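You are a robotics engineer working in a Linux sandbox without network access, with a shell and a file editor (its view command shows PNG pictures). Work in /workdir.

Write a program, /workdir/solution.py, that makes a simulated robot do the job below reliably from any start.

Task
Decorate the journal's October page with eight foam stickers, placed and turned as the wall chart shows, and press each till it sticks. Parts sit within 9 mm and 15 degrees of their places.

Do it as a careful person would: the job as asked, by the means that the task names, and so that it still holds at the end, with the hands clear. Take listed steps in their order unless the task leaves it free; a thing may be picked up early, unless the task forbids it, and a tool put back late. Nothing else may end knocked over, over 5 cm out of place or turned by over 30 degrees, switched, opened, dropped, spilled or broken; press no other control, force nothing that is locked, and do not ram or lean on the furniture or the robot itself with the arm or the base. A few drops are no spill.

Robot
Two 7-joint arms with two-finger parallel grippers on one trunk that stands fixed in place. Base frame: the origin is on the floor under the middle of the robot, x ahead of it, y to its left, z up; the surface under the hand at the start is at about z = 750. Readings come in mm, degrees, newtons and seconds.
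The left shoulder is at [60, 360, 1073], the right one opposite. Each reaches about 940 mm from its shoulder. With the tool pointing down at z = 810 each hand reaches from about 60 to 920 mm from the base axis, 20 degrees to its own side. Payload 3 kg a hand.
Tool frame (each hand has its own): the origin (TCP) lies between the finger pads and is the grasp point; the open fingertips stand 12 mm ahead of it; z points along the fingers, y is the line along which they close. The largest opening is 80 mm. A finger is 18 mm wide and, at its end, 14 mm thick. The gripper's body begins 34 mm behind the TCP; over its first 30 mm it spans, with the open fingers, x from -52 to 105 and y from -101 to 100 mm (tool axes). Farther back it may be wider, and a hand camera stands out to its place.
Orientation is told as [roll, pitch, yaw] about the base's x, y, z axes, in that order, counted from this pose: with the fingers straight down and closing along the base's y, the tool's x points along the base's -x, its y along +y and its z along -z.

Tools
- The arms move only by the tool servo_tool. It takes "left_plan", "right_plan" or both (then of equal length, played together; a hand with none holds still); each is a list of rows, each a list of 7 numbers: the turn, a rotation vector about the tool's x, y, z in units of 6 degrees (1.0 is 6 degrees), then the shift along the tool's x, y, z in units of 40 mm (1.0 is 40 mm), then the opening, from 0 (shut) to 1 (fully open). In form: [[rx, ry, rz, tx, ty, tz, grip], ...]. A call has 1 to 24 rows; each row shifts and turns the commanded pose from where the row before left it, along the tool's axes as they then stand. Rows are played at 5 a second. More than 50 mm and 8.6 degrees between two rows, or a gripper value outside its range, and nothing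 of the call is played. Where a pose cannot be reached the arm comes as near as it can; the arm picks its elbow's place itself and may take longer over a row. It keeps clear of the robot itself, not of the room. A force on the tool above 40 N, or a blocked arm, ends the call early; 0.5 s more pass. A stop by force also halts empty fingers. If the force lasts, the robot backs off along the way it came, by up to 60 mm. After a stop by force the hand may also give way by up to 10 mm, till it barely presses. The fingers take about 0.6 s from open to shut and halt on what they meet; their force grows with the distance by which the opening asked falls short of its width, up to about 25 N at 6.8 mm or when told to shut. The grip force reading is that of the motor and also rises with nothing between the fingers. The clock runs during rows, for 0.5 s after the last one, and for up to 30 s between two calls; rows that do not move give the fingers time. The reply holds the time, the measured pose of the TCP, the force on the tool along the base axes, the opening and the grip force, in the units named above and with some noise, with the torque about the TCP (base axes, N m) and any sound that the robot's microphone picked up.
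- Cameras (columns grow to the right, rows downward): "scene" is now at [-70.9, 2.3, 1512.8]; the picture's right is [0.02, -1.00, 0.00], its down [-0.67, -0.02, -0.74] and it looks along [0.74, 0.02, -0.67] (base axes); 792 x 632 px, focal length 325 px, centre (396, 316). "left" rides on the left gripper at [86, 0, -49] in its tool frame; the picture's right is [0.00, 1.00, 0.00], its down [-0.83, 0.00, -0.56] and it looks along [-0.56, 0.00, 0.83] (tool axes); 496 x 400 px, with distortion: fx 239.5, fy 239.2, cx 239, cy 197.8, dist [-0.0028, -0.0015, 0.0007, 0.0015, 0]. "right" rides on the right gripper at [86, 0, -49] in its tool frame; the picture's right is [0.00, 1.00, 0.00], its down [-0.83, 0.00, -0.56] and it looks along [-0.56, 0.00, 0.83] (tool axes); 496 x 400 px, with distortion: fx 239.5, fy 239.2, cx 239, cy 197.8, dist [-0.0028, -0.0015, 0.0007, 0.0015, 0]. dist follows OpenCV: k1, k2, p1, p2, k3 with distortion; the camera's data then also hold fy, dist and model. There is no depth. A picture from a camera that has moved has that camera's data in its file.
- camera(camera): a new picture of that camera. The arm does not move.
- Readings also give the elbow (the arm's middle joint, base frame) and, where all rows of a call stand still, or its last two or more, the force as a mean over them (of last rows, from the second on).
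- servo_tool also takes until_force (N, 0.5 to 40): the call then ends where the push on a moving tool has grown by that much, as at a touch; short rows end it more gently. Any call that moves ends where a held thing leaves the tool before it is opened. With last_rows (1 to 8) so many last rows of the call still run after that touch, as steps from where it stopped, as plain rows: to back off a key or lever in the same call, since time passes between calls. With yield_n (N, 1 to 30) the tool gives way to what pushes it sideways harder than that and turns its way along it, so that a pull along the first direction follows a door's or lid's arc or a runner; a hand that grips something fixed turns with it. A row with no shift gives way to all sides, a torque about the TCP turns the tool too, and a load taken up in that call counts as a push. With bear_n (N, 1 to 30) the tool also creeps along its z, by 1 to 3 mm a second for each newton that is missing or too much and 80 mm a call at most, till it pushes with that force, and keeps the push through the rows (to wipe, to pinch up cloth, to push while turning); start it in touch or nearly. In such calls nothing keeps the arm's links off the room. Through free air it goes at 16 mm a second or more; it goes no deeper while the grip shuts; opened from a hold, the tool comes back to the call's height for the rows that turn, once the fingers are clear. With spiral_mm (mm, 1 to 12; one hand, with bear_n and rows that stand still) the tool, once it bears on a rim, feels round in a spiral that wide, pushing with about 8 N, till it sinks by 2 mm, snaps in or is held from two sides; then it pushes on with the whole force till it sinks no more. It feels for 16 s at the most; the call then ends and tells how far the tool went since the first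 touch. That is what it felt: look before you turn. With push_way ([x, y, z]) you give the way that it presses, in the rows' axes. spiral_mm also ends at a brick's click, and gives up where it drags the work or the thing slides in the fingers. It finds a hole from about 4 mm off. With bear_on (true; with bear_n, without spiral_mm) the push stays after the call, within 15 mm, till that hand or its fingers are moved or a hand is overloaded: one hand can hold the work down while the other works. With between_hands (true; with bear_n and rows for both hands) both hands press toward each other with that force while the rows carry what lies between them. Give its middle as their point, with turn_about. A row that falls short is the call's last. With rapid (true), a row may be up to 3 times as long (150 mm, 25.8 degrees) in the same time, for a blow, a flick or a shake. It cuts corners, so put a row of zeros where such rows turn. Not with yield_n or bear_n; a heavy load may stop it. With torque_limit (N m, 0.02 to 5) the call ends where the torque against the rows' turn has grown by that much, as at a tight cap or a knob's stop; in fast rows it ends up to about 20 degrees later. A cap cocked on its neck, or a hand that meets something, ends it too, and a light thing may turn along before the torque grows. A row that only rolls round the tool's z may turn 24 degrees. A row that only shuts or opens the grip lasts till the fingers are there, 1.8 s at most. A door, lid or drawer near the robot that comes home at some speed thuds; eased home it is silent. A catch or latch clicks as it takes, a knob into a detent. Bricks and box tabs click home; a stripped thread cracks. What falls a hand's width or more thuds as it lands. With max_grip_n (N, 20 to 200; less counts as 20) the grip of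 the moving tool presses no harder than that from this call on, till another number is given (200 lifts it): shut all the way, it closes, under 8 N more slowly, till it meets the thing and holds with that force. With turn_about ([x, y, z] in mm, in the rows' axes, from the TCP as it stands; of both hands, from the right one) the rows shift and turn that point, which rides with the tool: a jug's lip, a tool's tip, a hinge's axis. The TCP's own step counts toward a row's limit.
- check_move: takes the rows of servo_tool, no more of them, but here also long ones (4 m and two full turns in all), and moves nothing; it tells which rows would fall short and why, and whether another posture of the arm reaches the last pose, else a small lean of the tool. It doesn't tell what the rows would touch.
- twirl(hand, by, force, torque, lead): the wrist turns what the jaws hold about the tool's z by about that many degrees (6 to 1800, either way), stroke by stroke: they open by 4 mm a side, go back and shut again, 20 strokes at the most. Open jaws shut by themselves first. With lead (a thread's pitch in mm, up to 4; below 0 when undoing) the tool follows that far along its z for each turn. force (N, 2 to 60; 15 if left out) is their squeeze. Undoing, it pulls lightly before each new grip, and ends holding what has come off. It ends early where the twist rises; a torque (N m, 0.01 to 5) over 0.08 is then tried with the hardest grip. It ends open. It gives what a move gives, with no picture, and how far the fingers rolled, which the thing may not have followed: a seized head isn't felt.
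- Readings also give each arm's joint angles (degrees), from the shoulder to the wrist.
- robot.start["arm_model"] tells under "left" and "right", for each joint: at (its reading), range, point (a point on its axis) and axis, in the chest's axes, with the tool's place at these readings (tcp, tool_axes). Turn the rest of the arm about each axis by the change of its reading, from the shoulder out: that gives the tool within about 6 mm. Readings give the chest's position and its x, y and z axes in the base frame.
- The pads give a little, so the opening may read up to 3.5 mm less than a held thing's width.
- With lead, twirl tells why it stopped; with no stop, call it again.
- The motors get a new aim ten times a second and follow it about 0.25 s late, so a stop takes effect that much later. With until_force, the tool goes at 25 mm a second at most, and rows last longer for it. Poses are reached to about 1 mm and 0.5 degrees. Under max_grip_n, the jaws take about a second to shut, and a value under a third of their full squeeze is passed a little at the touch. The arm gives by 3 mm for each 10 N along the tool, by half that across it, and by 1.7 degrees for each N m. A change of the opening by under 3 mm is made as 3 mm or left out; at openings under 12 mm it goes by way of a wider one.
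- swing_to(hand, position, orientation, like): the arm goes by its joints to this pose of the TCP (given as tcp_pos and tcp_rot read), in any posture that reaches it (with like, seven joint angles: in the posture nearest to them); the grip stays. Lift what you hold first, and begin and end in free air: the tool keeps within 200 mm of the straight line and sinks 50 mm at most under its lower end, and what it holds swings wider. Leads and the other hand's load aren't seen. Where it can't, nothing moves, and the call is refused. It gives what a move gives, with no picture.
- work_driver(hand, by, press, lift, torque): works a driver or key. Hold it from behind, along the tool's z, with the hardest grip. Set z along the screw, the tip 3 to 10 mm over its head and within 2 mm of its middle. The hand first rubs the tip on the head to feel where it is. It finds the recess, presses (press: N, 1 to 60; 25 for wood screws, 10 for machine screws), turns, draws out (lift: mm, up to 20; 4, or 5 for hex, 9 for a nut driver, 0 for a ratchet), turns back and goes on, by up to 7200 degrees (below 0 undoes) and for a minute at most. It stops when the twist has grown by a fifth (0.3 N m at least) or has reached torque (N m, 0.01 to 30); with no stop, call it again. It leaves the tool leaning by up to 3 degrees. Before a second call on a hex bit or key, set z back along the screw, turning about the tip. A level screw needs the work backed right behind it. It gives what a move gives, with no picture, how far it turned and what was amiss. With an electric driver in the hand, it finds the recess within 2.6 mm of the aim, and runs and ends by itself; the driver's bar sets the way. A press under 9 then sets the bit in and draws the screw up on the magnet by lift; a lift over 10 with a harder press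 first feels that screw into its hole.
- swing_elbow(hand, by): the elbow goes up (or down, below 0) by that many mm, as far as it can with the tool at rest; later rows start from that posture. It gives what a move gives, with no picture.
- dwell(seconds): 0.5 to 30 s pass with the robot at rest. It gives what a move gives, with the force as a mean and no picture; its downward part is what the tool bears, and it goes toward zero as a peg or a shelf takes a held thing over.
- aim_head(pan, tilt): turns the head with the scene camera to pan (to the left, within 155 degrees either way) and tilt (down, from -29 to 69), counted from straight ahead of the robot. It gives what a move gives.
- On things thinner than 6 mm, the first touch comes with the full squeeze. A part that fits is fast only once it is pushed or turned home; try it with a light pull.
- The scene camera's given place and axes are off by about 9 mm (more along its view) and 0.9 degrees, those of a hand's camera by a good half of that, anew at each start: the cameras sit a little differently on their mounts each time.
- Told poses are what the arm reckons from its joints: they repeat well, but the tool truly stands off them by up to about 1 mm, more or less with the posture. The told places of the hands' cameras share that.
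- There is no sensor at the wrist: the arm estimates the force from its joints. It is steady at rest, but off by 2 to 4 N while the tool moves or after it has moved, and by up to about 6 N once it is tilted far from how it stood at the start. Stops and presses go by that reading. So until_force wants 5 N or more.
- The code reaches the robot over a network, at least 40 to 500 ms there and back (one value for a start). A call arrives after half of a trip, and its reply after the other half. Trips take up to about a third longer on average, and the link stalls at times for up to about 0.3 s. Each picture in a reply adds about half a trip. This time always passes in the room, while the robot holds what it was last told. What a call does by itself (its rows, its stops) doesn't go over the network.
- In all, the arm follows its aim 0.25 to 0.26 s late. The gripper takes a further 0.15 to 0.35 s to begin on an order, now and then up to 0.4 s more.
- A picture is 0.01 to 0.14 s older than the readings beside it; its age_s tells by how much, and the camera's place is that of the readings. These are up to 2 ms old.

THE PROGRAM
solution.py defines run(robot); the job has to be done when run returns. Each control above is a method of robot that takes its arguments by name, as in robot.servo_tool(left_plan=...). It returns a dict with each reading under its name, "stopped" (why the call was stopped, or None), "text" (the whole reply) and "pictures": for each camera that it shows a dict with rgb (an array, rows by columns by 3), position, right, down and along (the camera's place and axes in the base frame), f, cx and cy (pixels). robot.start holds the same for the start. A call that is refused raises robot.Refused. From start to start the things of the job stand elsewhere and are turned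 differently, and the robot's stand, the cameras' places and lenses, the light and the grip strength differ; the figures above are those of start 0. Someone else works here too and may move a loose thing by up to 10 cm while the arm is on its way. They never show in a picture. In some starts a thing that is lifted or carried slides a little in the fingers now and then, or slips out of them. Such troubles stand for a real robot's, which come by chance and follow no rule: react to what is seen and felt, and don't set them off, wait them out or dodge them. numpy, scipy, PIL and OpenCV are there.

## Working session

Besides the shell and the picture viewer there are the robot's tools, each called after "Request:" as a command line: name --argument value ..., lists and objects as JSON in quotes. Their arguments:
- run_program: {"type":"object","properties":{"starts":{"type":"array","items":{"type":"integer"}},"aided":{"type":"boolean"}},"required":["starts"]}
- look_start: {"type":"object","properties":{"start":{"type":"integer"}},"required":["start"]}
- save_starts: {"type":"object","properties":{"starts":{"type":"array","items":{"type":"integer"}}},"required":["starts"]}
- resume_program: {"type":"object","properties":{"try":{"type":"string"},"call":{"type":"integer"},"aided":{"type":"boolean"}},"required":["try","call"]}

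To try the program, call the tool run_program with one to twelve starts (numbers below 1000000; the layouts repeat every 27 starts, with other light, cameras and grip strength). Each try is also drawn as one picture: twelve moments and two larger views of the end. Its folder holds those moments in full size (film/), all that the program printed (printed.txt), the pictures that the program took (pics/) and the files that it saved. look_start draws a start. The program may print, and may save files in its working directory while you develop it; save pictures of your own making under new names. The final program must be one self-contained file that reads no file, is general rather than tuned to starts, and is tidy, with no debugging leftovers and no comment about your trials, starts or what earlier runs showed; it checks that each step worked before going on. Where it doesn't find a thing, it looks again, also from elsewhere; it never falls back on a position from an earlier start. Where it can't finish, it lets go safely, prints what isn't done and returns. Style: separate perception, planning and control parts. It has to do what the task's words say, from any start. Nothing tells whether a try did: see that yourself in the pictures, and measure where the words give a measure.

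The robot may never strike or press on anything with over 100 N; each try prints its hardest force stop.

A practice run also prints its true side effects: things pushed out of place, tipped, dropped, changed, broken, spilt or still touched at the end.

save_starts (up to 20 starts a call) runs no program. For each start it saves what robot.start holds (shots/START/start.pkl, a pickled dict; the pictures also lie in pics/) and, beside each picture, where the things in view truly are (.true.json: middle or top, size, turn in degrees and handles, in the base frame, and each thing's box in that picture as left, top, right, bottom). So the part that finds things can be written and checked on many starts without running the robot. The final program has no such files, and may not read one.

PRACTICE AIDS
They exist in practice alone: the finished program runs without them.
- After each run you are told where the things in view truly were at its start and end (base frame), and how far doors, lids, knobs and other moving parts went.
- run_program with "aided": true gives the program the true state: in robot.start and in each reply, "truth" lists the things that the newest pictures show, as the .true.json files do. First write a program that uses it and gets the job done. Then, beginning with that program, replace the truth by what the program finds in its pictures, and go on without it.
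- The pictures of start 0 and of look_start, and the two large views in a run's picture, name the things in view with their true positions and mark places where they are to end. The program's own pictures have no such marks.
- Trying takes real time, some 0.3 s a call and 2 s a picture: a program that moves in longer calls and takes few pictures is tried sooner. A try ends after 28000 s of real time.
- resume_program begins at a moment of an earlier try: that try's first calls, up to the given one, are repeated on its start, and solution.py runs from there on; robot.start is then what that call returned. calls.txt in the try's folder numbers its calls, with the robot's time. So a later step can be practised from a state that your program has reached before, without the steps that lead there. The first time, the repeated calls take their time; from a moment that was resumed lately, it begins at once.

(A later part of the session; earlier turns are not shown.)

```bash
cd /workdir && cat parts/p4_chart.py parts/p5_desk.py
```

```text
# ---------------------------------------------------------------------------------------------
# Perception: the wall chart
# ---------------------------------------------------------------------------------------------

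FRAME_MARGIN = 1.0    # from the page's edge to the middle of the line drawn around it


@dataclass(eq=False)
class Sticker:
    name: str
    pattern: Pattern
    outline: np.ndarray     # closely spaced points of its convex outline, in its own axes
    goal: Place             # relative to the page


def sharpened_corners(corners, ink):
    """Corners of a four-sided frame, from lines fitted along the middle of its strokes."""
    lines, offsets = [], np.arange(-5, 5.01, 0.25)
    for start, end in zip(corners, np.roll(corners, -1, 0)):
        normal = turned(unit(end - start), 90)
        along = start + np.linspace(0.08, 0.92, 40)[:, None] * (end - start)
        across = (along[:, None] + offsets[:, None] * normal).astype(np.float32)
        depth = cv2.remap(ink, across, None, cv2.INTER_LINEAR)
        weight = np.maximum(depth - 0.5 * depth.max(1, keepdims=True), 1e-9)
        stroke = along + np.outer(weight @ offsets / weight.sum(1), normal)
        dx, dy, x, y = cv2.fitLine(np.float32(stroke), cv2.DIST_HUBER, 0.3, 0.01, 0.01).ravel()
        lines.append(np.cross([x, y, 1], [x + dx, y + dy, 1]))
    crossings = np.cross(np.roll(lines, 1, 0), lines)
    return crossings[:, :2] / crossings[:, 2:]


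def find_chart_frame(view):
    """Pixels of the corners of the page-shaped frame on the wall ahead, or None.

    Their order: bottom right, top right, top left, bottom left.
    """
    for level in (0.2, 0.14, 0.1, 0.07, 0.05):
        blank = (view.ink < level).astype(np.uint8)
        for contour in cv2.findContours(blank, cv2.RETR_LIST, cv2.CHAIN_APPROX_SIMPLE)[0]:
            hull = cv2.convexHull(contour)
            if not max(2500, 0.85 * cv2.contourArea(hull)) < cv2.contourArea(contour) < 1e5:
                continue
            corners = cv2.approxPolyDP(hull, 0.03 * cv2.arcLength(hull, True), True)[:, 0]
            if len(corners) != 4:
                continue
            corners = sharpened_corners(corners.astype(float), view.ink)
            rays = view.rays(corners)
            on_wall = rays[:, [2, 1]] / rays[:, :1]
            order = np.argsort(bearing(on_wall - on_wall.mean(0)))
            sides = np.linalg.norm(on_wall[order] - np.roll(on_wall[order], -1, 0), axis=1)
            if abs(sides[::2].sum() / sides[1::2].sum() - PAGE_SIZE[0] / PAGE_SIZE[1]) < 0.12:
                return corners[order]
    return None


def triangulate(views, pixels):
    """The points that several views show at these pixels."""
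    directions = unit(np.array([view.rays(seen) for view, seen in zip(views, pixels)]))
    across = np.eye(3) - directions[..., None] * directions[..., None, :]
    eyes = np.array([view.eye for view in views])[:, None, :, None]
    return np.linalg.solve(across.sum(0), (across @ eyes).sum(0))[..., 0]


def flattened(layer, corners):
    """What lies within the chart's frame, indexed by the page's own x and y."""
    rows, columns = (PAGE_SIZE * FINE).astype(int)
    low, high = -FRAME_MARGIN * FINE - 0.5, (PAGE_SIZE + FRAME_MARGIN) * FINE - 0.5
    target = np.float32([[low, low], [low, high[0]], [high[1], high[0]], [high[1], low]])
    warp = cv2.getPerspectiveTransform(np.float32(corners), target)
    return cv2.warpPerspective(layer, warp, (columns, rows), flags=cv2.INTER_CUBIC)


def printed_area(colour, ink):
    """Where the flattened chart differs from its bare, unevenly lit paper."""
    colour = cv2.GaussianBlur(colour, (0, 0), 0.5 * FINE)
    inside = np.zeros(ink.shape, bool)
    inside[3 * FINE:-3 * FINE, 3 * FINE:-3 * FINE] = True
    tint = np.linalg.norm(colour[..., :2] - np.median(colour[..., :2], (0, 1)), axis=2)
    bold = ((tint > 0.15) | (ink > 0.2)).astype(np.uint8)
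    bare = np.float32(inside & (cv2.dilate(bold, disc(6 * FINE)) == 0))
    weight = cv2.GaussianBlur(bare, (0, 0), 5 * FINE)[..., None] + 1e-12
    paper = cv2.GaussianBlur(colour * bare[..., None], (0, 0), 5 * FINE) / weight
    contrast = np.linalg.norm(colour - paper, axis=2)
    nearby = cv2.dilate(contrast, disc(3 * FINE))
    return inside & (contrast > np.maximum(0.075, 0.4 * np.minimum(nearby, 0.6)))


def convex_outline(points, margin):
    """Points about half a mm apart on the convex hull of some points, grown by a margin."""
    ring = margin * heading(np.arange(0.0, 360.0, 15.0))
    hull = cv2.convexHull(np.float32(points))[:, 0]
    hull = cv2.convexHull(np.float32(hull[:, None] + ring).reshape(-1, 2))[:, 0]
    loop = np.r_[hull, hull[:1]]
    run = np.r_[0, np.cumsum(np.linalg.norm(np.diff(loop, axis=0), axis=1))]
    stations = np.arange(0, run[-1], 0.5)
    return np.stack([np.interp(stations, run, loop[:, axis]) for axis in (0, 1)], 1)


def read_chart(view, corners):
    """The stickers, in reading order, and the page's lettering; None if they don't show well."""
    colour, ink = flattened(view.colour, corners), flattened(view.ink, corners)
    page_middle = (np.array(ink.shape) - 1) / 2
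    printed = printed_area(colour, ink)
    joined = cv2.morphologyEx(printed.astype(np.uint8), cv2.MORPH_CLOSE, disc(2.5 * FINE))
    shapes, count = ndimage.label(joined, np.ones((3, 3)))
    lettering, found = np.zeros(ink.shape, np.uint8), []
    for shape in (shapes == label for label in range(1, count + 1)):
        if ndimage.distance_transform_edt(shape).max() > 5 * FINE:
            found.append(ndimage.binary_fill_holes(shape))
        elif shape.sum() > 15 * FINE ** 2:
            lettering |= shape
    if len(found) != STICKER_COUNT or not lettering.any():
        return None
    stickers = []
    for shape in found:
        near = cv2.dilate(shape.astype(np.uint8), disc(8 * FINE)) > 0
        shape |= printed & near & (lettering == 0)
        middle = np.argwhere(shape).mean(0)
        mask = cv2.dilate(shape.astype(np.uint8), disc(2 * FINE)) > 0
        goal = Place(*(middle - page_middle) / FINE, THICKNESS, 0.0)
        down, across = PAGE_SIZE / 2 - goal.xy
        stickers.append(Sticker(
            f"the sticker for {across:.0f} mm from the page's left and {down:.0f} mm from its top",
            Pattern("colour", colour, mask, middle, least_score=0.7),
            convex_outline((np.argwhere(shape) - middle) / FINE, BORDER), goal))
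    stickers.sort(key=lambda sticker: -sticker.goal.x - 0.3 * sticker.goal.y)
    beside_stickers = cv2.dilate(np.uint8(np.any(found, 0)), disc(8 * FINE)) > 0
    mask = (cv2.dilate(lettering, disc(7 * FINE)) > 0) & ~beside_stickers
    return stickers, Pattern("ink", ink, mask, page_middle, least_score=0.6)


# ---------------------------------------------------------------------------------------------
# Perception: the desk
# ---------------------------------------------------------------------------------------------

def stereo_points(views):
    """Points of the scene that the first view and its close neighbours agree upon."""
    def detail(view):
        surroundings = cv2.GaussianBlur(view.colour, (0, 0), 4.0)
        return view.colour - surroundings * np.float32([0.5, 0.5, 0.8])

    main, others = views[0], views[1:]
    size = main.rgb.shape[1::-1]
    reference, layers = detail(main), [np.dstack([detail(view), view.free]) for view in others]
    anchors = np.float32(size) * np.float32([[0.2, 0.2], [0.8, 0.2], [0.8, 0.7], [0.2, 0.7]])
    levels = main.eye[2] - 1 / np.linspace(1 / (main.eye[2] - TABLE_Z + 30), 1 / 150.0, 80)
    costs = []
    for z in levels:
        on_level, misfits = at_height(main.on_level(anchors, z), z), []
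        for view, layer in zip(others, layers):
            warp = cv2.getPerspectiveTransform(np.float32(view.pixels(on_level)), anchors)
            warped = cv2.warpPerspective(layer, warp, size)
            misfit = np.minimum(np.abs(warped[..., :3] - reference).sum(2), 0.4)
            misfits.append(cv2.GaussianBlur(np.where(warped[..., 3] > 0.99, misfit, 0.4), (0, 0), 2))
        costs.append(np.sort(misfits, 0)[:3].mean(0))
    costs = np.array(costs)
    best = costs.argmin(0)
    elsewhere = np.abs(np.arange(len(levels))[:, None, None] - best) > 3
    sure = costs.min(0) < 0.75 * np.where(elsewhere, costs, np.inf).min(0)
    sure &= (main.free > 0) & (ndimage.median_filter(best, 5) == best)
    rows, columns = np.nonzero(cv2.morphologyEx(np.uint8(sure), cv2.MORPH_OPEN, disc(3)))
    heights = levels[best[rows, columns]]
    return at_height(main.on_level(np.c_[columns, rows], heights[:, None]), heights)


class Obstacles:
    """What stands on the desk, as a field of distances to it."""

    CELL = 4.0
    CORNER = np.array([280.0, -640.0, TABLE_Z])
    SHAPE = (200, 330, 66)

    def __init__(self, points):
        points = points[points[:, 2] > TABLE_Z + 23]
        if len(points):
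            points = points[cKDTree(points).query_ball_point(points, 10, return_length=True) >= 25]
        tall = points[:, 2] > TABLE_Z + 75
        levels = TABLE_Z + self.CELL * np.arange(self.SHAPE[2])
        low = cv2.morphologyEx(self.heights_of(points[~tall]), cv2.MORPH_CLOSE, disc(9))
        solid = levels <= low[..., None]
        # A bunch of thin tall things counts as one block, as some of them may not have shown.
        # They fan out from their holder, so the block narrows downward.
        tops = self.heights_of(points[tall])
        bunches, count = ndimage.label(cv2.dilate(np.uint8(tops > TABLE_Z), disc(9)))
        for bunch in ((bunches == label) & (tops > TABLE_Z) for label in range(1, count + 1)):
            hull = cv2.convexHull(np.int32(np.argwhere(bunch)[:, ::-1]))
            block = cv2.fillConvexPoly(np.zeros(bunch.shape, np.uint8), hull, 1)
            depth = ndimage.distance_transform_edt(block) * self.CELL
            under_top = tops[bunch].max() - levels
            narrowing = np.minimum(2.0 + 0.13 * under_top, 0.25 * depth.max())
            solid |= (under_top >= 0) & (depth[..., None] > narrowing)
        self.highest = levels[solid.any((0, 1))].max()
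        self.field = np.float32(ndimage.distance_transform_edt(~solid) - 0.5) * self.CELL

    def heights_of(self, points):
        cells = np.round((points - self.CORNER) / self.CELL).astype(int)[:, :2]
        inside = np.all((cells >= 0) & (cells < self.SHAPE[:2]), 1)
        heights = np.full(self.SHAPE[:2], TABLE_Z, np.float32)
        np.maximum.at(heights, tuple(cells[inside].T), points[inside, 2])
        return heights

    def gap(self, points):
        cells = np.moveaxis((points - self.CORNER) / self.CELL, -1, 0)
        return ndimage.map_coordinates(self.field, cells, order=1, mode="nearest")


def green_patches(view):
    """Middles of rack-sized green areas on the desk, the largest first."""
    cell = 4.0
    ahead = view.on_level([view.lens[:2, 2]], RACK_FLOOR_Z)[0]
    plane = ahead + grid(np.arange(-300, 300, cell), np.arange(-400, 400, cell))
    points = at_height(plane, RACK_FLOOR_Z)
    seen = view.sample(view.free, points) > 0.99
    redness = view.sample(view.colour, points)[..., 0]
    green = np.uint8(seen & (redness < np.median(redness[seen]) - 0.3))
    labels, count = ndimage.label(cv2.morphologyEx(green, cv2.MORPH_CLOSE, disc(11)))
    patches = sorted((plane[labels == label] for label in range(1, count + 1)), key=len)[::-1]
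    return [(patch.min(0) + patch.max(0)) / 2 for patch in patches if len(patch) * cell ** 2 > 5000]


class Rack:
    """The rails, traced from the stickers that lie balanced and evenly spaced on them."""

    def __init__(self, places):
        middles = np.array([place.xy for place in places.values()])
        steps = (middles[:, None] - middles).reshape(-1, 2)
        steps = steps[np.abs(np.linalg.norm(steps, axis=1) - 60.0) < 15.0]
        self.place = Place(*middles.mean(0), RAIL_Z, bearing(heading(4 * bearing(steps)).sum(0)) / 4)
        self.homes = {sticker: place.relative_to(self.place) for sticker, place in places.items()}
        outlines = [home.outward(sticker.outline) for sticker, home in self.homes.items()]
        middles = np.array([(outline.min(0) + outline.max(0)) / 2 for outline in outlines])
        self.rails, slots = (np.unique([row[np.abs(row - one) < 20].mean() for one in row])
                             for row in middles.T)
        self.ends = slots[0] - 30.0, slots[-1] + 30.0
        self.other_slots = [slot for slot in grid(self.rails, slots).reshape(-1, 2)
                            if np.linalg.norm(middles - slot, axis=1).min() > 20]

    def follow(self, places):
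        """Move the rack so that these stickers, which haven't been touched, lie at their homes."""
        homes = np.array([self.homes[sticker] for sticker in places])
        seen = np.array(list(places.values()))
        rod = np.array([[[10.0, 0.0]], [[-10.0, 0.0]]])
        before, after = ((rows[:, :2] + turned(rod, rows[:, 3])).reshape(-1, 2) @ [1, 1j]
                         for rows in (homes, seen))
        turn = np.angle(np.vdot(before - before.mean(), after - after.mean()), deg=True)
        self.place = Place(*(seen[:, :2] - turned(homes[:, :2], turn)).mean(0), RAIL_Z, turn)

    def bears(self, points):
        """Whether plane points lie well within the top of a rail."""
        across, along = np.moveaxis(self.place.inward(points), -1, 0)
        off_middle = np.abs(across[..., None] - self.rails).min(-1)
        return (off_middle < RAIL_WIDTH / 2 - 2.5) & (self.ends[0] < along) & (along < self.ends[1])

    def tops(self):
        """Points on the rails, and on the spare things that may lie in the other slots."""
        bars = grid(np.add.outer(self.rails, np.linspace(-0.5, 0.5, 5) * RAIL_WIDTH).ravel(),
                    np.arange(*self.ends, 3.0)).reshape(-1, 2)
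        ring = 15.0 * heading(np.arange(0.0, 360.0, 10.0))
        return np.concatenate([at_height(self.place.outward(bars), RAIL_Z)] + [
            at_height(self.place.outward(slot + ring), RAIL_Z + THICKNESS)
            for slot in self.other_slots])
```

```bash
cd /workdir && cat parts/p6_planning.py parts/p7_control.py
```

```text
# ---------------------------------------------------------------------------------------------
# Planning: what the arms can reach and where they fit
# ---------------------------------------------------------------------------------------------

SHOULDER = {"left": np.array([60.0, 360.0, 1073.0]), "right": np.array([60.0, -360.0, 1073.0])}
PARKED = {"left": np.array([430.0, 520.0, 1020.0, 0.0, 0.0]),
          "right": np.array([430.0, -520.0, 1020.0, 0.0, 0.0])}
MIDDLE_TWIST = {"left": -45.0, "right": 45.0}   # of the last joint's range, from the arm's plane
MOST_TWIST = 152.0
UPPER_ARM, FOREARM, FOREARM_KINK = 326.6, 392.8, 12.1
WRIST_HEIGHT, WRIST_OFFSET = 207.0, 88.0
MOST_STRETCH = 712.0                            # from shoulder to wrist
TILTS = (0.0, 8.0, -8.0, 14.0, -14.0, 20.0, -20.0, 25.0, -25.0)
CARRY_Z = RAIL_Z + 34.0


def box_surface(low, high):
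    spans = [np.linspace(a, b, int(np.ceil((b - a) / 16.0)) + 1) for a, b in zip(low, high)]
    points = np.array(list(product(*spans)))
    return points[np.any((points == low) | (points == high), 1)]


# The hand's surface in tool axes: body, side box, camera and its stalk, flange, button housing.
HAND_POINTS = np.concatenate([
    box_surface((-23, -102, -108), (23, 102, -34)),
    box_surface((-52, -16, -80), (-28, 16, -45)),
    box_surface((74, -22, -84), (106, 22, -52)),
    box_surface((28, -5, -92), (76, 5, -78)),
    *(at_height(45.0 * heading(np.arange(0.0, 360.0, 20.0)), z) for z in (-105, -125, -145, -165)),
    box_surface((-36, -90, -160), (36, -45, -110)),
])
# The fingers with what they may hold; without their tips, which may pass closer over things.
FINGER_POINTS = box_surface((-22, -54, -34), (22, 54, -4))


def subdivided(waypoints, most_mm, most_degrees):
    """Poses along straight legs between waypoints, the first left out."""
    poses = []
    for start, end in zip(waypoints, waypoints[1:]):
        count = max(np.linalg.norm((end - start)[:3]) / most_mm,
                    np.linalg.norm((end - start)[3:]) / most_degrees, 1)
        poses.extend(np.linspace(start, end, int(np.ceil(count)) + 1)[1:])
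    return np.array(poses)


def twist_of(hand, poses):
    return poses[..., 3] - bearing(poses[..., :2] - SHOULDER[hand][:2]) - MIDDLE_TWIST[hand]


def within_twist(hand, poses):
    """The same poses, with whole turns added to their yaw as the last joint needs them."""
    twist = twist_of(hand, poses)
    return poses + (wrapped(twist) - twist)[..., None] * [0, 0, 0, 1, 0]


def posture(hand, poses):
    """With the elbow up: the wrist's place, the forearm's direction, and the wrist's bend."""
    pointing = tool_axes(poses)[..., 2]
    above = poses[:, :3] - WRIST_HEIGHT * pointing
    forearm = level = unit((above - SHOULDER[hand]) * [1, 1, 0])
    for _ in range(3):
        ahead = forearm + 0.5 * level
        ahead = unit(ahead - np.sum(ahead * pointing, 1, keepdims=True) * pointing)
        wrist = above - WRIST_OFFSET * ahead
        span = wrist - SHOULDER[hand]
        stretch = np.linalg.norm(span, axis=1)
        cosine = (FOREARM ** 2 + stretch ** 2 - UPPER_ARM ** 2) / (2 * FOREARM * stretch)
        dip = (np.arccos(np.clip(cosine, -1, 1)) - np.arcsin(span[:, 2] / stretch)
               + np.radians(FOREARM_KINK))
        level = unit(span * [1, 1, 0])
        forearm = level * np.cos(dip)[:, None] - np.outer(np.sin(dip), [0, 0, 1])
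    return wrist, forearm, np.degrees(np.arcsin(np.sum(forearm * ahead, 1)))


def reach_costs(hand, poses):
    """0 for poses that are comfortably reached, infinite for those that aren't reached."""
    wrist, _, bend = posture(hand, poses)
    stretch = np.linalg.norm(wrist - SHOULDER[hand], axis=1)
    twist = np.abs(twist_of(hand, poses))
    cost = (np.maximum(stretch - MOST_STRETCH + 22, 0) / 15) ** 2 + (np.maximum(15 - bend, 0) / 15) ** 2
    cost += (np.maximum(twist - MOST_TWIST + 15, 0) / 15) ** 2
    reached = (stretch < MOST_STRETCH) & (stretch > 300) & (bend > -12) & (twist < MOST_TWIST)
    return np.where(reached, cost, np.inf)


def clearances(hand, poses, obstacles, points=HAND_POINTS):
    """Least distance of hand, wrist and forearm from what stands on the desk."""
    axes = tool_axes(poses)
    surface = poses[:, None, :3] + points @ axes.transpose(0, 2, 1)
    wrist, forearm, _ = posture(hand, poses)
    balls = [(poses[:, :3] - WRIST_HEIGHT * axes[..., 2], 52), (wrist, 62),
             (wrist - 90 * forearm, 70), (wrist - 180 * forearm, 75)]
    return np.min([obstacles.gap(surface).min(1)]
                  + [obstacles.gap(middle) - radius for middle, radius in balls], 0)


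def pose_costs(hand, poses, obstacles, points=HAND_POINTS):
    cost = reach_costs(hand, poses)
    reached = np.isfinite(cost)
    gap = clearances(hand, poses[reached], obstacles, points)
    cost[reached] += np.where(gap > 2, (np.maximum(18 - gap, 0) / 8) ** 3, np.inf)
    return cost


def plan_route(hand, start, goal, obstacles):
    """Waypoints from one pose to another: up, then around what is tall or else over it, down."""
    points = np.r_[HAND_POINTS, FINGER_POINTS]
    shifts = np.r_[[[0.0, 0.0]], *(r * heading(np.arange(0.0, 360.0, 45.0)) for r in (60, 130, 210))]
    shifts = np.pad(shifts, ((0, 0), (0, 3)))
    over_all = obstacles.highest + 45.0
    for floor in (CARRY_Z, over_all):
        first, last = (raised(pose, max(floor - pose[2], 0.0)) for pose in (start, goal))
        needed = min(25.0, *clearances(hand, np.array([first, last]), obstacles, points) - 1.5)

        def passable(one, other):
            poses = subdivided([one, other], 15.0, 6.0)
            return (np.isfinite(reach_costs(hand, poses)[:-1]).all()
                    and clearances(hand, poses, obstacles, points).min() >= needed)

        if passable(first, last):
            return [first, last, goal]
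        exits = [pose for pose in first + shifts if passable(first, pose)]
        entries = [pose for pose in last + shifts if passable(pose, last)]
        routes = [[first, one, other, last, goal] for one, other in product(exits, entries)]
        routes.sort(key=lambda route: np.linalg.norm(np.diff(route, axis=0)[:, :3], axis=1).sum())
        for route in routes:
            if passable(route[1], route[2]):
                return route
    raise Failure(f"the {hand} arm has no free way")


def aimed_poses(target, distance, yaws, tilts):
    """Poses whose camera has the target at this distance, in the part that no finger hides."""
    poses = np.pad(grid(yaws, tilts).reshape(-1, 2), ((0, 0), (3, 0)))
    slant = np.radians(CAMERA_SLANT - 9.0 - poses[:, 4])
    sight = np.c_[heading(poses[:, 3]) * np.sin(slant)[:, None], -np.cos(slant)]
    poses[:, :3] = target - distance * sight - tool_axes(poses) @ CAMERA_AT
    return poses


def plan_view(hand, target, distance, obstacles, like, steadiness=0.3):
    """Cost and pose of a steep view of a point, turned not far from a given pose."""
    yaws = like[3] + np.arange(-180.0, 180.0, 15.0)
    tilts = np.r_[like[4], np.arange(-15.0, 31.0, 10.0)]
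    farther = np.array([1.0, 1.2, 1.45])
    poses = np.concatenate([aimed_poses(target, distance * by, yaws, tilts) for by in farther])
    poses = within_twist(hand, poses)
    cost = pose_costs(hand, poses, obstacles, np.r_[HAND_POINTS, FINGER_POINTS])
    cost += np.repeat(4.0 * (farther - 1), len(poses) // len(farther))
    cost += ((CAMERA_SLANT - 9.0 - poses[:, 4]) / 30) ** 2
    cost += steadiness * np.abs(poses[:, 3:] - like[3:]) @ [1 / 60, 1 / 20]
    cost[poses[:, 2] < target[2] + 60] = np.inf
    return cost.min(), poses[cost.argmin()]


# ---------------------------------------------------------------------------------------------
# Planning: how the fingers meet a sticker
# ---------------------------------------------------------------------------------------------

PICK_PLAY = 4.5      # between a finger that comes down and the sticker beside it
RELEASE_PLAY = 1.5   # the same when the finger leaves
SQUASH = 7.0         # by which the opening asked falls short of a gripped sticker's width
DEPTHS = (0.0, 2.5, 5.0)

# A contact: the TCP's place and the hand's yaw in the sticker's axes, the hand's tilt, how deep
# the fingers go under the sticker, the span that they must clear, and the sticker's width
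# between the pads.
CONTACT = np.dtype([(name, float) for name in
                    ("x", "y", "yaw", "tilt", "depth", "span", "width", "cost")])


def tip_span(tilt, height):
    """From where to where a finger reaches ahead of the TCP, up to a height over its lowest edge."""
    angle = np.radians(np.maximum(np.abs(tilt), 1e-3))
    edge = FINGER_HALF_WIDTH * np.cos(angle) - TIP_REACH * np.sin(angle)
    near = edge - np.minimum(height / np.tan(angle), 2 * FINGER_HALF_WIDTH * np.cos(angle))
    far = edge + height * np.tan(angle)
    return np.where(tilt >= 0, [near, far], [-far, -near])


def tilt_cost(tilt):
    return (tilt / (22.0 if tilt > 0 else 16.0)) ** 2


def flanks(outline, yaw):
    """Functions for how far a sticker reaches to the left and to the right of a hand's heading."""
    ahead, left = turned(outline, -yaw).T
    order = np.roll(np.arange(len(ahead)), -ahead.argmin())
    split = ahead[order].argmax()
    sides = sorted((order[:split + 1], order[:split - 1:-1]), key=lambda side: -left[side].mean())
    return [lambda at, side=side, sign=sign: np.interp(at, ahead[side], sign * left[side])
            for side, sign in zip(sides, (1, -1))]


def grip_contacts(sticker):
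    """Edge grips all round a sticker; the cheaper, the less it can turn or be squeezed out."""
    contacts, middles = [], np.arange(-6.0, 6.1, 1.5)[:, None]
    for yaw in np.arange(0.0, 360.0, 6.0):
        left, right = flanks(sticker.outline, yaw)
        for tilt, depth in product(TILTS, DEPTHS):
            pad = np.linspace(*tip_span(tilt, depth + 2.5), 13)
            tcp = middles - pad.mean()
            stations, bearing_at, slopes, reaches, lengths = tcp + pad, [], [], [], []
            for flank in (left, right):
                reach = flank(stations)
                dent = np.maximum(reach - reach.max(1, keepdims=True) + 2.0, 0)
                share = dent / dent.sum(1, keepdims=True)
                bearing_at.append(np.sum(share * stations, 1))
                slopes.append(np.sum(share * (flank(stations + 1) - flank(stations - 1)) / 2, 1))
                reaches.append(reach.max(1))
                lengths.append(dent.mean(1) / 2.0 * np.ptp(pad))
            width = reaches[0] + reaches[1]
            skew = (bearing_at[0] - bearing_at[1]) / width
            slide = np.maximum(np.abs(slopes[0] + skew), np.abs(slopes[1] - skew))
            cost = ((slide / 0.2) ** 2 + (np.mean(bearing_at, 0) / 7) ** 2
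                    + 1.0 - np.max(lengths, 0) / 24 - np.min(lengths, 0) / 36)
            best = cost.argmin()
            aside = (reaches[0][best] - reaches[1][best]) / 2
            swept = tcp[best] + np.linspace(*tip_span(tilt, depth + 4.5) + [-1.5, 1.5], 13)
            span = 2 * max(left(swept).max() - aside, right(swept).max() + aside)
            contacts.append((*turned([tcp[best, 0], aside], yaw), yaw, tilt, depth, span,
                             width[best], cost[best] + tilt_cost(tilt) - 0.25 * depth))
    return np.rec.array(contacts, CONTACT)


def press_contacts():
    """Ways to set the shut fingertips on a sticker's middle."""
    return np.rec.array(
        [(*turned([-tip_span(tilt, 0.5).mean(), 0.0], yaw), yaw, tilt, 0, 0, 0, tilt_cost(tilt))
         for yaw, tilt in product(np.arange(0.0, 360.0, 10.0), TILTS)], CONTACT)


def contact_poses(hand, contacts, place):
    """Poses of these contacts, with the fingertips level with the sticker's underside."""
    xy = place.outward(np.stack([contacts.x, contacts.y], -1))
    z = place.z - THICKNESS + tip_depth(contacts.tilt)
    poses = np.stack([xy[..., 0], xy[..., 1], z, place.turn + contacts.yaw, contacts.tilt], -1)
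    return within_twist(hand, poses)


def finger_costs(contacts, poses, clutter, play):
    """Cost of bringing the fingertips close to low things, given as points on their tops."""
    tips = poses[:, 2:3] - tip_depth(poses[:, 4:])
    near = np.linalg.norm(clutter[:, :2] - poses[:, :2].mean(0), axis=1) < 70
    clutter = clutter[near & (clutter[:, 2] > tips.min() + 1.0)]
    ahead, left = np.moveaxis(turned(clutter[:, :2] - poses[:, None, :2], -poses[:, 3:4]), -1, 0)
    over_tips = clutter[:, 2] - tips
    back, front = tip_span(poses[:, 4:], np.maximum(over_tips, 0.0) + 0.5)
    inner = (contacts.width[:, None] - SQUASH) / 2
    outer = contacts.span[:, None] / 2 + play + FINGER_THICKNESS
    gaps = np.max([back - ahead, ahead - front, inner - np.abs(left), np.abs(left) - outer], 0)
    gap = np.where(over_tips > 1.0, gaps, np.inf).min(1, initial=10.0)
    return np.where(gap > 0.5, (np.maximum(5.0 - gap, 0) / 2) ** 2, 40.0 - 5.0 * gap)


def lands_on_rail(grips, poses, rack):
    """Whether both open fingertips come down on a rail, which then sets their height."""
    ahead = np.linspace(*tip_span(grips.tilt, 0.1), 5)[:, None, None]
    left = (grips.span / 2 + PICK_PLAY + np.array([[4.0], [9.0]])) * np.array([[[-1]], [[1]]])
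    soles = np.stack(np.broadcast_arrays(ahead, left), -1)
    return rack.bears(poses[:, :2] + turned(soles, poses[:, 3])).any((0, 2)).all(0)


class Surroundings(NamedTuple):
    obstacles: Obstacles
    rack: Rack
    clutter: np.ndarray     # points on the tops of the low things that the fingers must keep off


def grip_costs(hand, grips, poses, around, play):
    cost = pose_costs(hand, poses, around.obstacles)
    fits = np.isfinite(cost)
    if fits.any():
        cost[fits] += finger_costs(grips[fits], poses[fits], around.clutter, play)
    return cost


def picking_costs(hand, grips, place, around):
    """On a rail, the fingers either stand on the rail or reach down on both sides of it."""
    poses = contact_poses(hand, grips, place)
    poses[:, 2] -= grips.depth
    cost = grip_costs(hand, grips, poses, around, PICK_PLAY)
    if place.z < RAIL_Z:
        return np.where(grips.depth == 0, cost, np.inf)
    return cost + (grips.depth == 0) * np.where(lands_on_rail(grips, poses, around.rack), 1.0, 20.0)


def laying_costs(hand, grips, place, around):
    return grip_costs(hand, grips, contact_poses(hand, grips, place), around, RELEASE_PLAY)


class Choice(NamedTuple):
    cost: float
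    hand: str
    contact: np.record


def cheapest(costs, contacts):
    """The best of the contacts, given their costs for each hand."""
    return min((Choice(cost.min(), hand, contacts[cost.argmin()]) for hand, cost in costs.items()),
               key=lambda choice: choice.cost)


RELAY_COST = 2.5


def plan_transfer(grips, penalties, source, goal, rests, around):
    """The grip for a sticker's next move, and the place that the move ends at.

    Where no grip suits both ends, the sticker is first laid on one of the resting places.
    """
    def leg(known, other_costs, other_place, keep):
        choices = []
        for hand in HANDS:
            best = np.argsort(known[hand])[:keep]
            cost = known[hand][best] + other_costs(hand, grips[best], other_place, around)
            choices.append(cheapest({hand: cost}, grips[best]))
        return min(choices, key=lambda choice: choice.cost)

    at_source = {hand: grips.cost + penalties[hand] + picking_costs(hand, grips, source, around)
                 for hand in HANDS}
    shallow = np.where(grips.depth == 0, grips.cost, np.inf)
    at_goal = {hand: shallow + laying_costs(hand, grips, goal, around) for hand in HANDS}
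    direct = leg(at_source, laying_costs, goal, len(grips))
    total, best = direct.cost, (direct, goal)
    least = RELAY_COST + sum(min(map(np.min, end.values())) for end in (at_source, at_goal))
    for rest in rests:
        if total <= least + 0.3:
            break
        first = leg(at_source, laying_costs, rest, 40)
        cost = RELAY_COST + first.cost + leg(at_goal, picking_costs, rest, 30).cost
        if cost < total:
            total, best = cost, (first, rest)
    if not np.isfinite(total):
        raise Failure("no grip on it is within reach and clear of other things")
    return best


# ---------------------------------------------------------------------------------------------
# Control
# ---------------------------------------------------------------------------------------------

ROWS_PER_CALL = 24
ROW_MM, ROW_DEGREES = 40.0, 6.0         # the units of a row
UPRIGHT = np.diag([-1.0, 1.0, -1.0])    # tool axes at zero roll, pitch and yaw
DOWN = np.array([0.0, 0.0, -1.0])
LEAST_GRIP_STEP = 3.1
FOAM_STIFFNESS = 0.73                   # N of squeeze per mm that the opening asked falls short
MOST_STIFFNESS = 3.2                    # N per mm, of the arm on foam


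class Arm:
    """One arm with its gripper and camera."""

    def __init__(self, robot, hand):
        self.robot, self.hand = robot, hand
        self.mount = np.zeros(4)
        self.biases = [np.zeros(3)]     # of the TCP's readings, against the camera's told places
        self.pose = np.zeros(5)
        self.trail = []     # the poses at which the last moves ended
        self.note(robot.start)
        self.asked_opening = min(self.opening, FULL_OPENING)

    def note(self, reply):
        def reading(name):
            return reply[f"{self.hand}_{name}"]

        self.axes = Rotation.from_euler("xyz", reading("tcp_rot"), degrees=True).as_matrix() @ UPRIGHT
        yaw = self.pose[3] + wrapped(bearing(self.axes[:2, 1]) - 90.0 - self.pose[3])
        self.tcp_reading = np.array(reading("tcp_pos"))
        self.pose = np.r_[self.tcp_reading - np.median(self.biases[-5:], 0), yaw, np.degrees(np.arcsin(self.axes[2, 0]))]
        self.opening, self.squeeze = reading("grip_width"), reading("grasp_force")
        self.force = np.array(reply.get(f"{self.hand}_mean force", reading("wrist_force")))

    def play(self, steps, **options):
        """Play rows of [turn, shift] with the opening asked; returns why they stopped, or None."""
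        for first in range(0, len(steps), ROWS_PER_CALL):
            rows = [[*map(float, step), self.asked_opening / FULL_OPENING]
                    for step in steps[first:first + ROWS_PER_CALL]]
            try:
                reply = self.robot.servo_tool(**{f"{self.hand}_plan": rows}, **options)
            except self.robot.Refused as refusal:
                raise Failure(f"the {self.hand} arm refused a move: {refusal}") from refusal
            self.note(reply)
            self.trail.append(self.pose)
            if reply["stopped"]:
                return reply["stopped"]
        return None

    def steps_through(self, poses):
        points = np.r_[[self.pose[:3]], poses[:, :3]]
        axes = np.r_[[self.axes], tool_axes(poses)]
        back = axes[:-1].transpose(0, 2, 1)
        turns = Rotation.from_matrix(back @ axes[1:]).as_rotvec(degrees=True)
        shifts = (back @ np.diff(points, axis=0)[..., None])[..., 0]
        return np.c_[turns / ROW_DEGREES, shifts / ROW_MM]

    def follow(self, waypoints, pace=40.0):
        """Go through poses in free air, at so many mm a row, and come to rest at the last."""
        poses = subdivided([self.pose, *waypoints], pace, 7.0)
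        legs = np.array_split(poses, -(-len(poses) // (ROWS_PER_CALL - 2)))
        for leg in legs:
            stop = self.play(np.r_[self.steps_through(leg), np.zeros((2, 6))])
            if stop:
                raise Failure(f"the {self.hand} arm was stopped: {stop}")
        if np.linalg.norm(self.pose - poses[-1]) > 1.2:
            self.play(np.r_[self.steps_through(poses[-1:]), np.zeros((2, 6))])
        if np.linalg.norm(self.pose - poses[-1]) > 3.0:
            raise Failure(f"the {self.hand} arm falls short of a pose")

    def shift(self, by, pace, rest=2, **options):
        """Shift the arm's aim, also against a load; returns why it stopped, or None."""
        count = max(1, int(np.ceil(np.linalg.norm(by) / pace)))
        step = np.r_[np.zeros(3), self.axes.T @ by / count / ROW_MM]
        return self.play(np.r_[[step] * count, np.zeros((rest, 6))], **options)

    def rest(self, seconds):
        return self.play(np.zeros((max(2, round(5 * seconds)), 6)))

    def set_opening(self, opening):
        opening = float(np.clip(opening, 0.0, FULL_OPENING))
        if opening != self.asked_opening:
            self.asked_opening = opening
            self.rest(1.2)

    @property
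    def holding(self):
        return self.squeeze > 1.0 and self.opening > 10.0

    def grip(self, width, squash):
        """Close on foam of about this width, and further while it gives too little resistance."""
        self.set_opening(width - squash)
        for _ in range(3):
            if self.squeeze < 0.6 * FOAM_STIFFNESS * squash:
                self.set_opening(self.asked_opening - LEAST_GRIP_STEP)
        return self.holding and self.opening > 0.55 * width

    def feel_down(self, pose, beyond):
        """Lower the hand to a pose and so far beyond it, till it touches; returns if it did."""
        self.follow([raised(pose, 4.0 if beyond else 11.0)], pace=12.0)
        for _ in range(2):
            way = DOWN * (self.pose[2] - pose[2] + beyond)
            if not self.shift(way, 1.0, rest=0, until_force=6.0):
                return False
            if self.pose[2] < pose[2] + 1.5:
                break
        return True

    def set_down(self, pose):
        """Bring the fingertips onto the surface that a pose has them on, or else to the pose."""
        if not self.feel_down(pose, 4.5):
            self.follow([raised(pose, 0.5)], pace=2.0)

    def press_down(self, top, force, seconds):
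        """Press straight down at a pose that just touches; returns the force that was kept up."""
        self.follow([raised(top, 12.0)])
        self.follow([raised(top, 2.5)], pace=4.0)
        unloaded, start = self.force[2], self.pose[2]
        step, depth = 2.5, 0.0
        while step > 0.3 and depth < 16.0:
            if self.shift(DOWN * step, 0.8):
                raise Failure("the press was stopped")
            depth += step
            step = min(force - (self.force[2] - unloaded), 0.7 * force) / MOST_STIFFNESS
        if self.rest(seconds):
            raise Failure("the press was stopped")
        kept = self.force[2] - unloaded
        self.shift(-DOWN * depth, 0.8, rest=0)
        self.follow([np.r_[self.pose[:2], start + 15.0, self.pose[3:]]], pace=8.0)
        return kept

    def look(self):
        picture = self.robot.camera(camera=self.hand)["pictures"][self.hand]
        view = View(picture, self.opening, self.mount)
        self.biases.append(self.tcp_reading - view.tcp)
        self.pose[:3] = view.tcp
        return view
```

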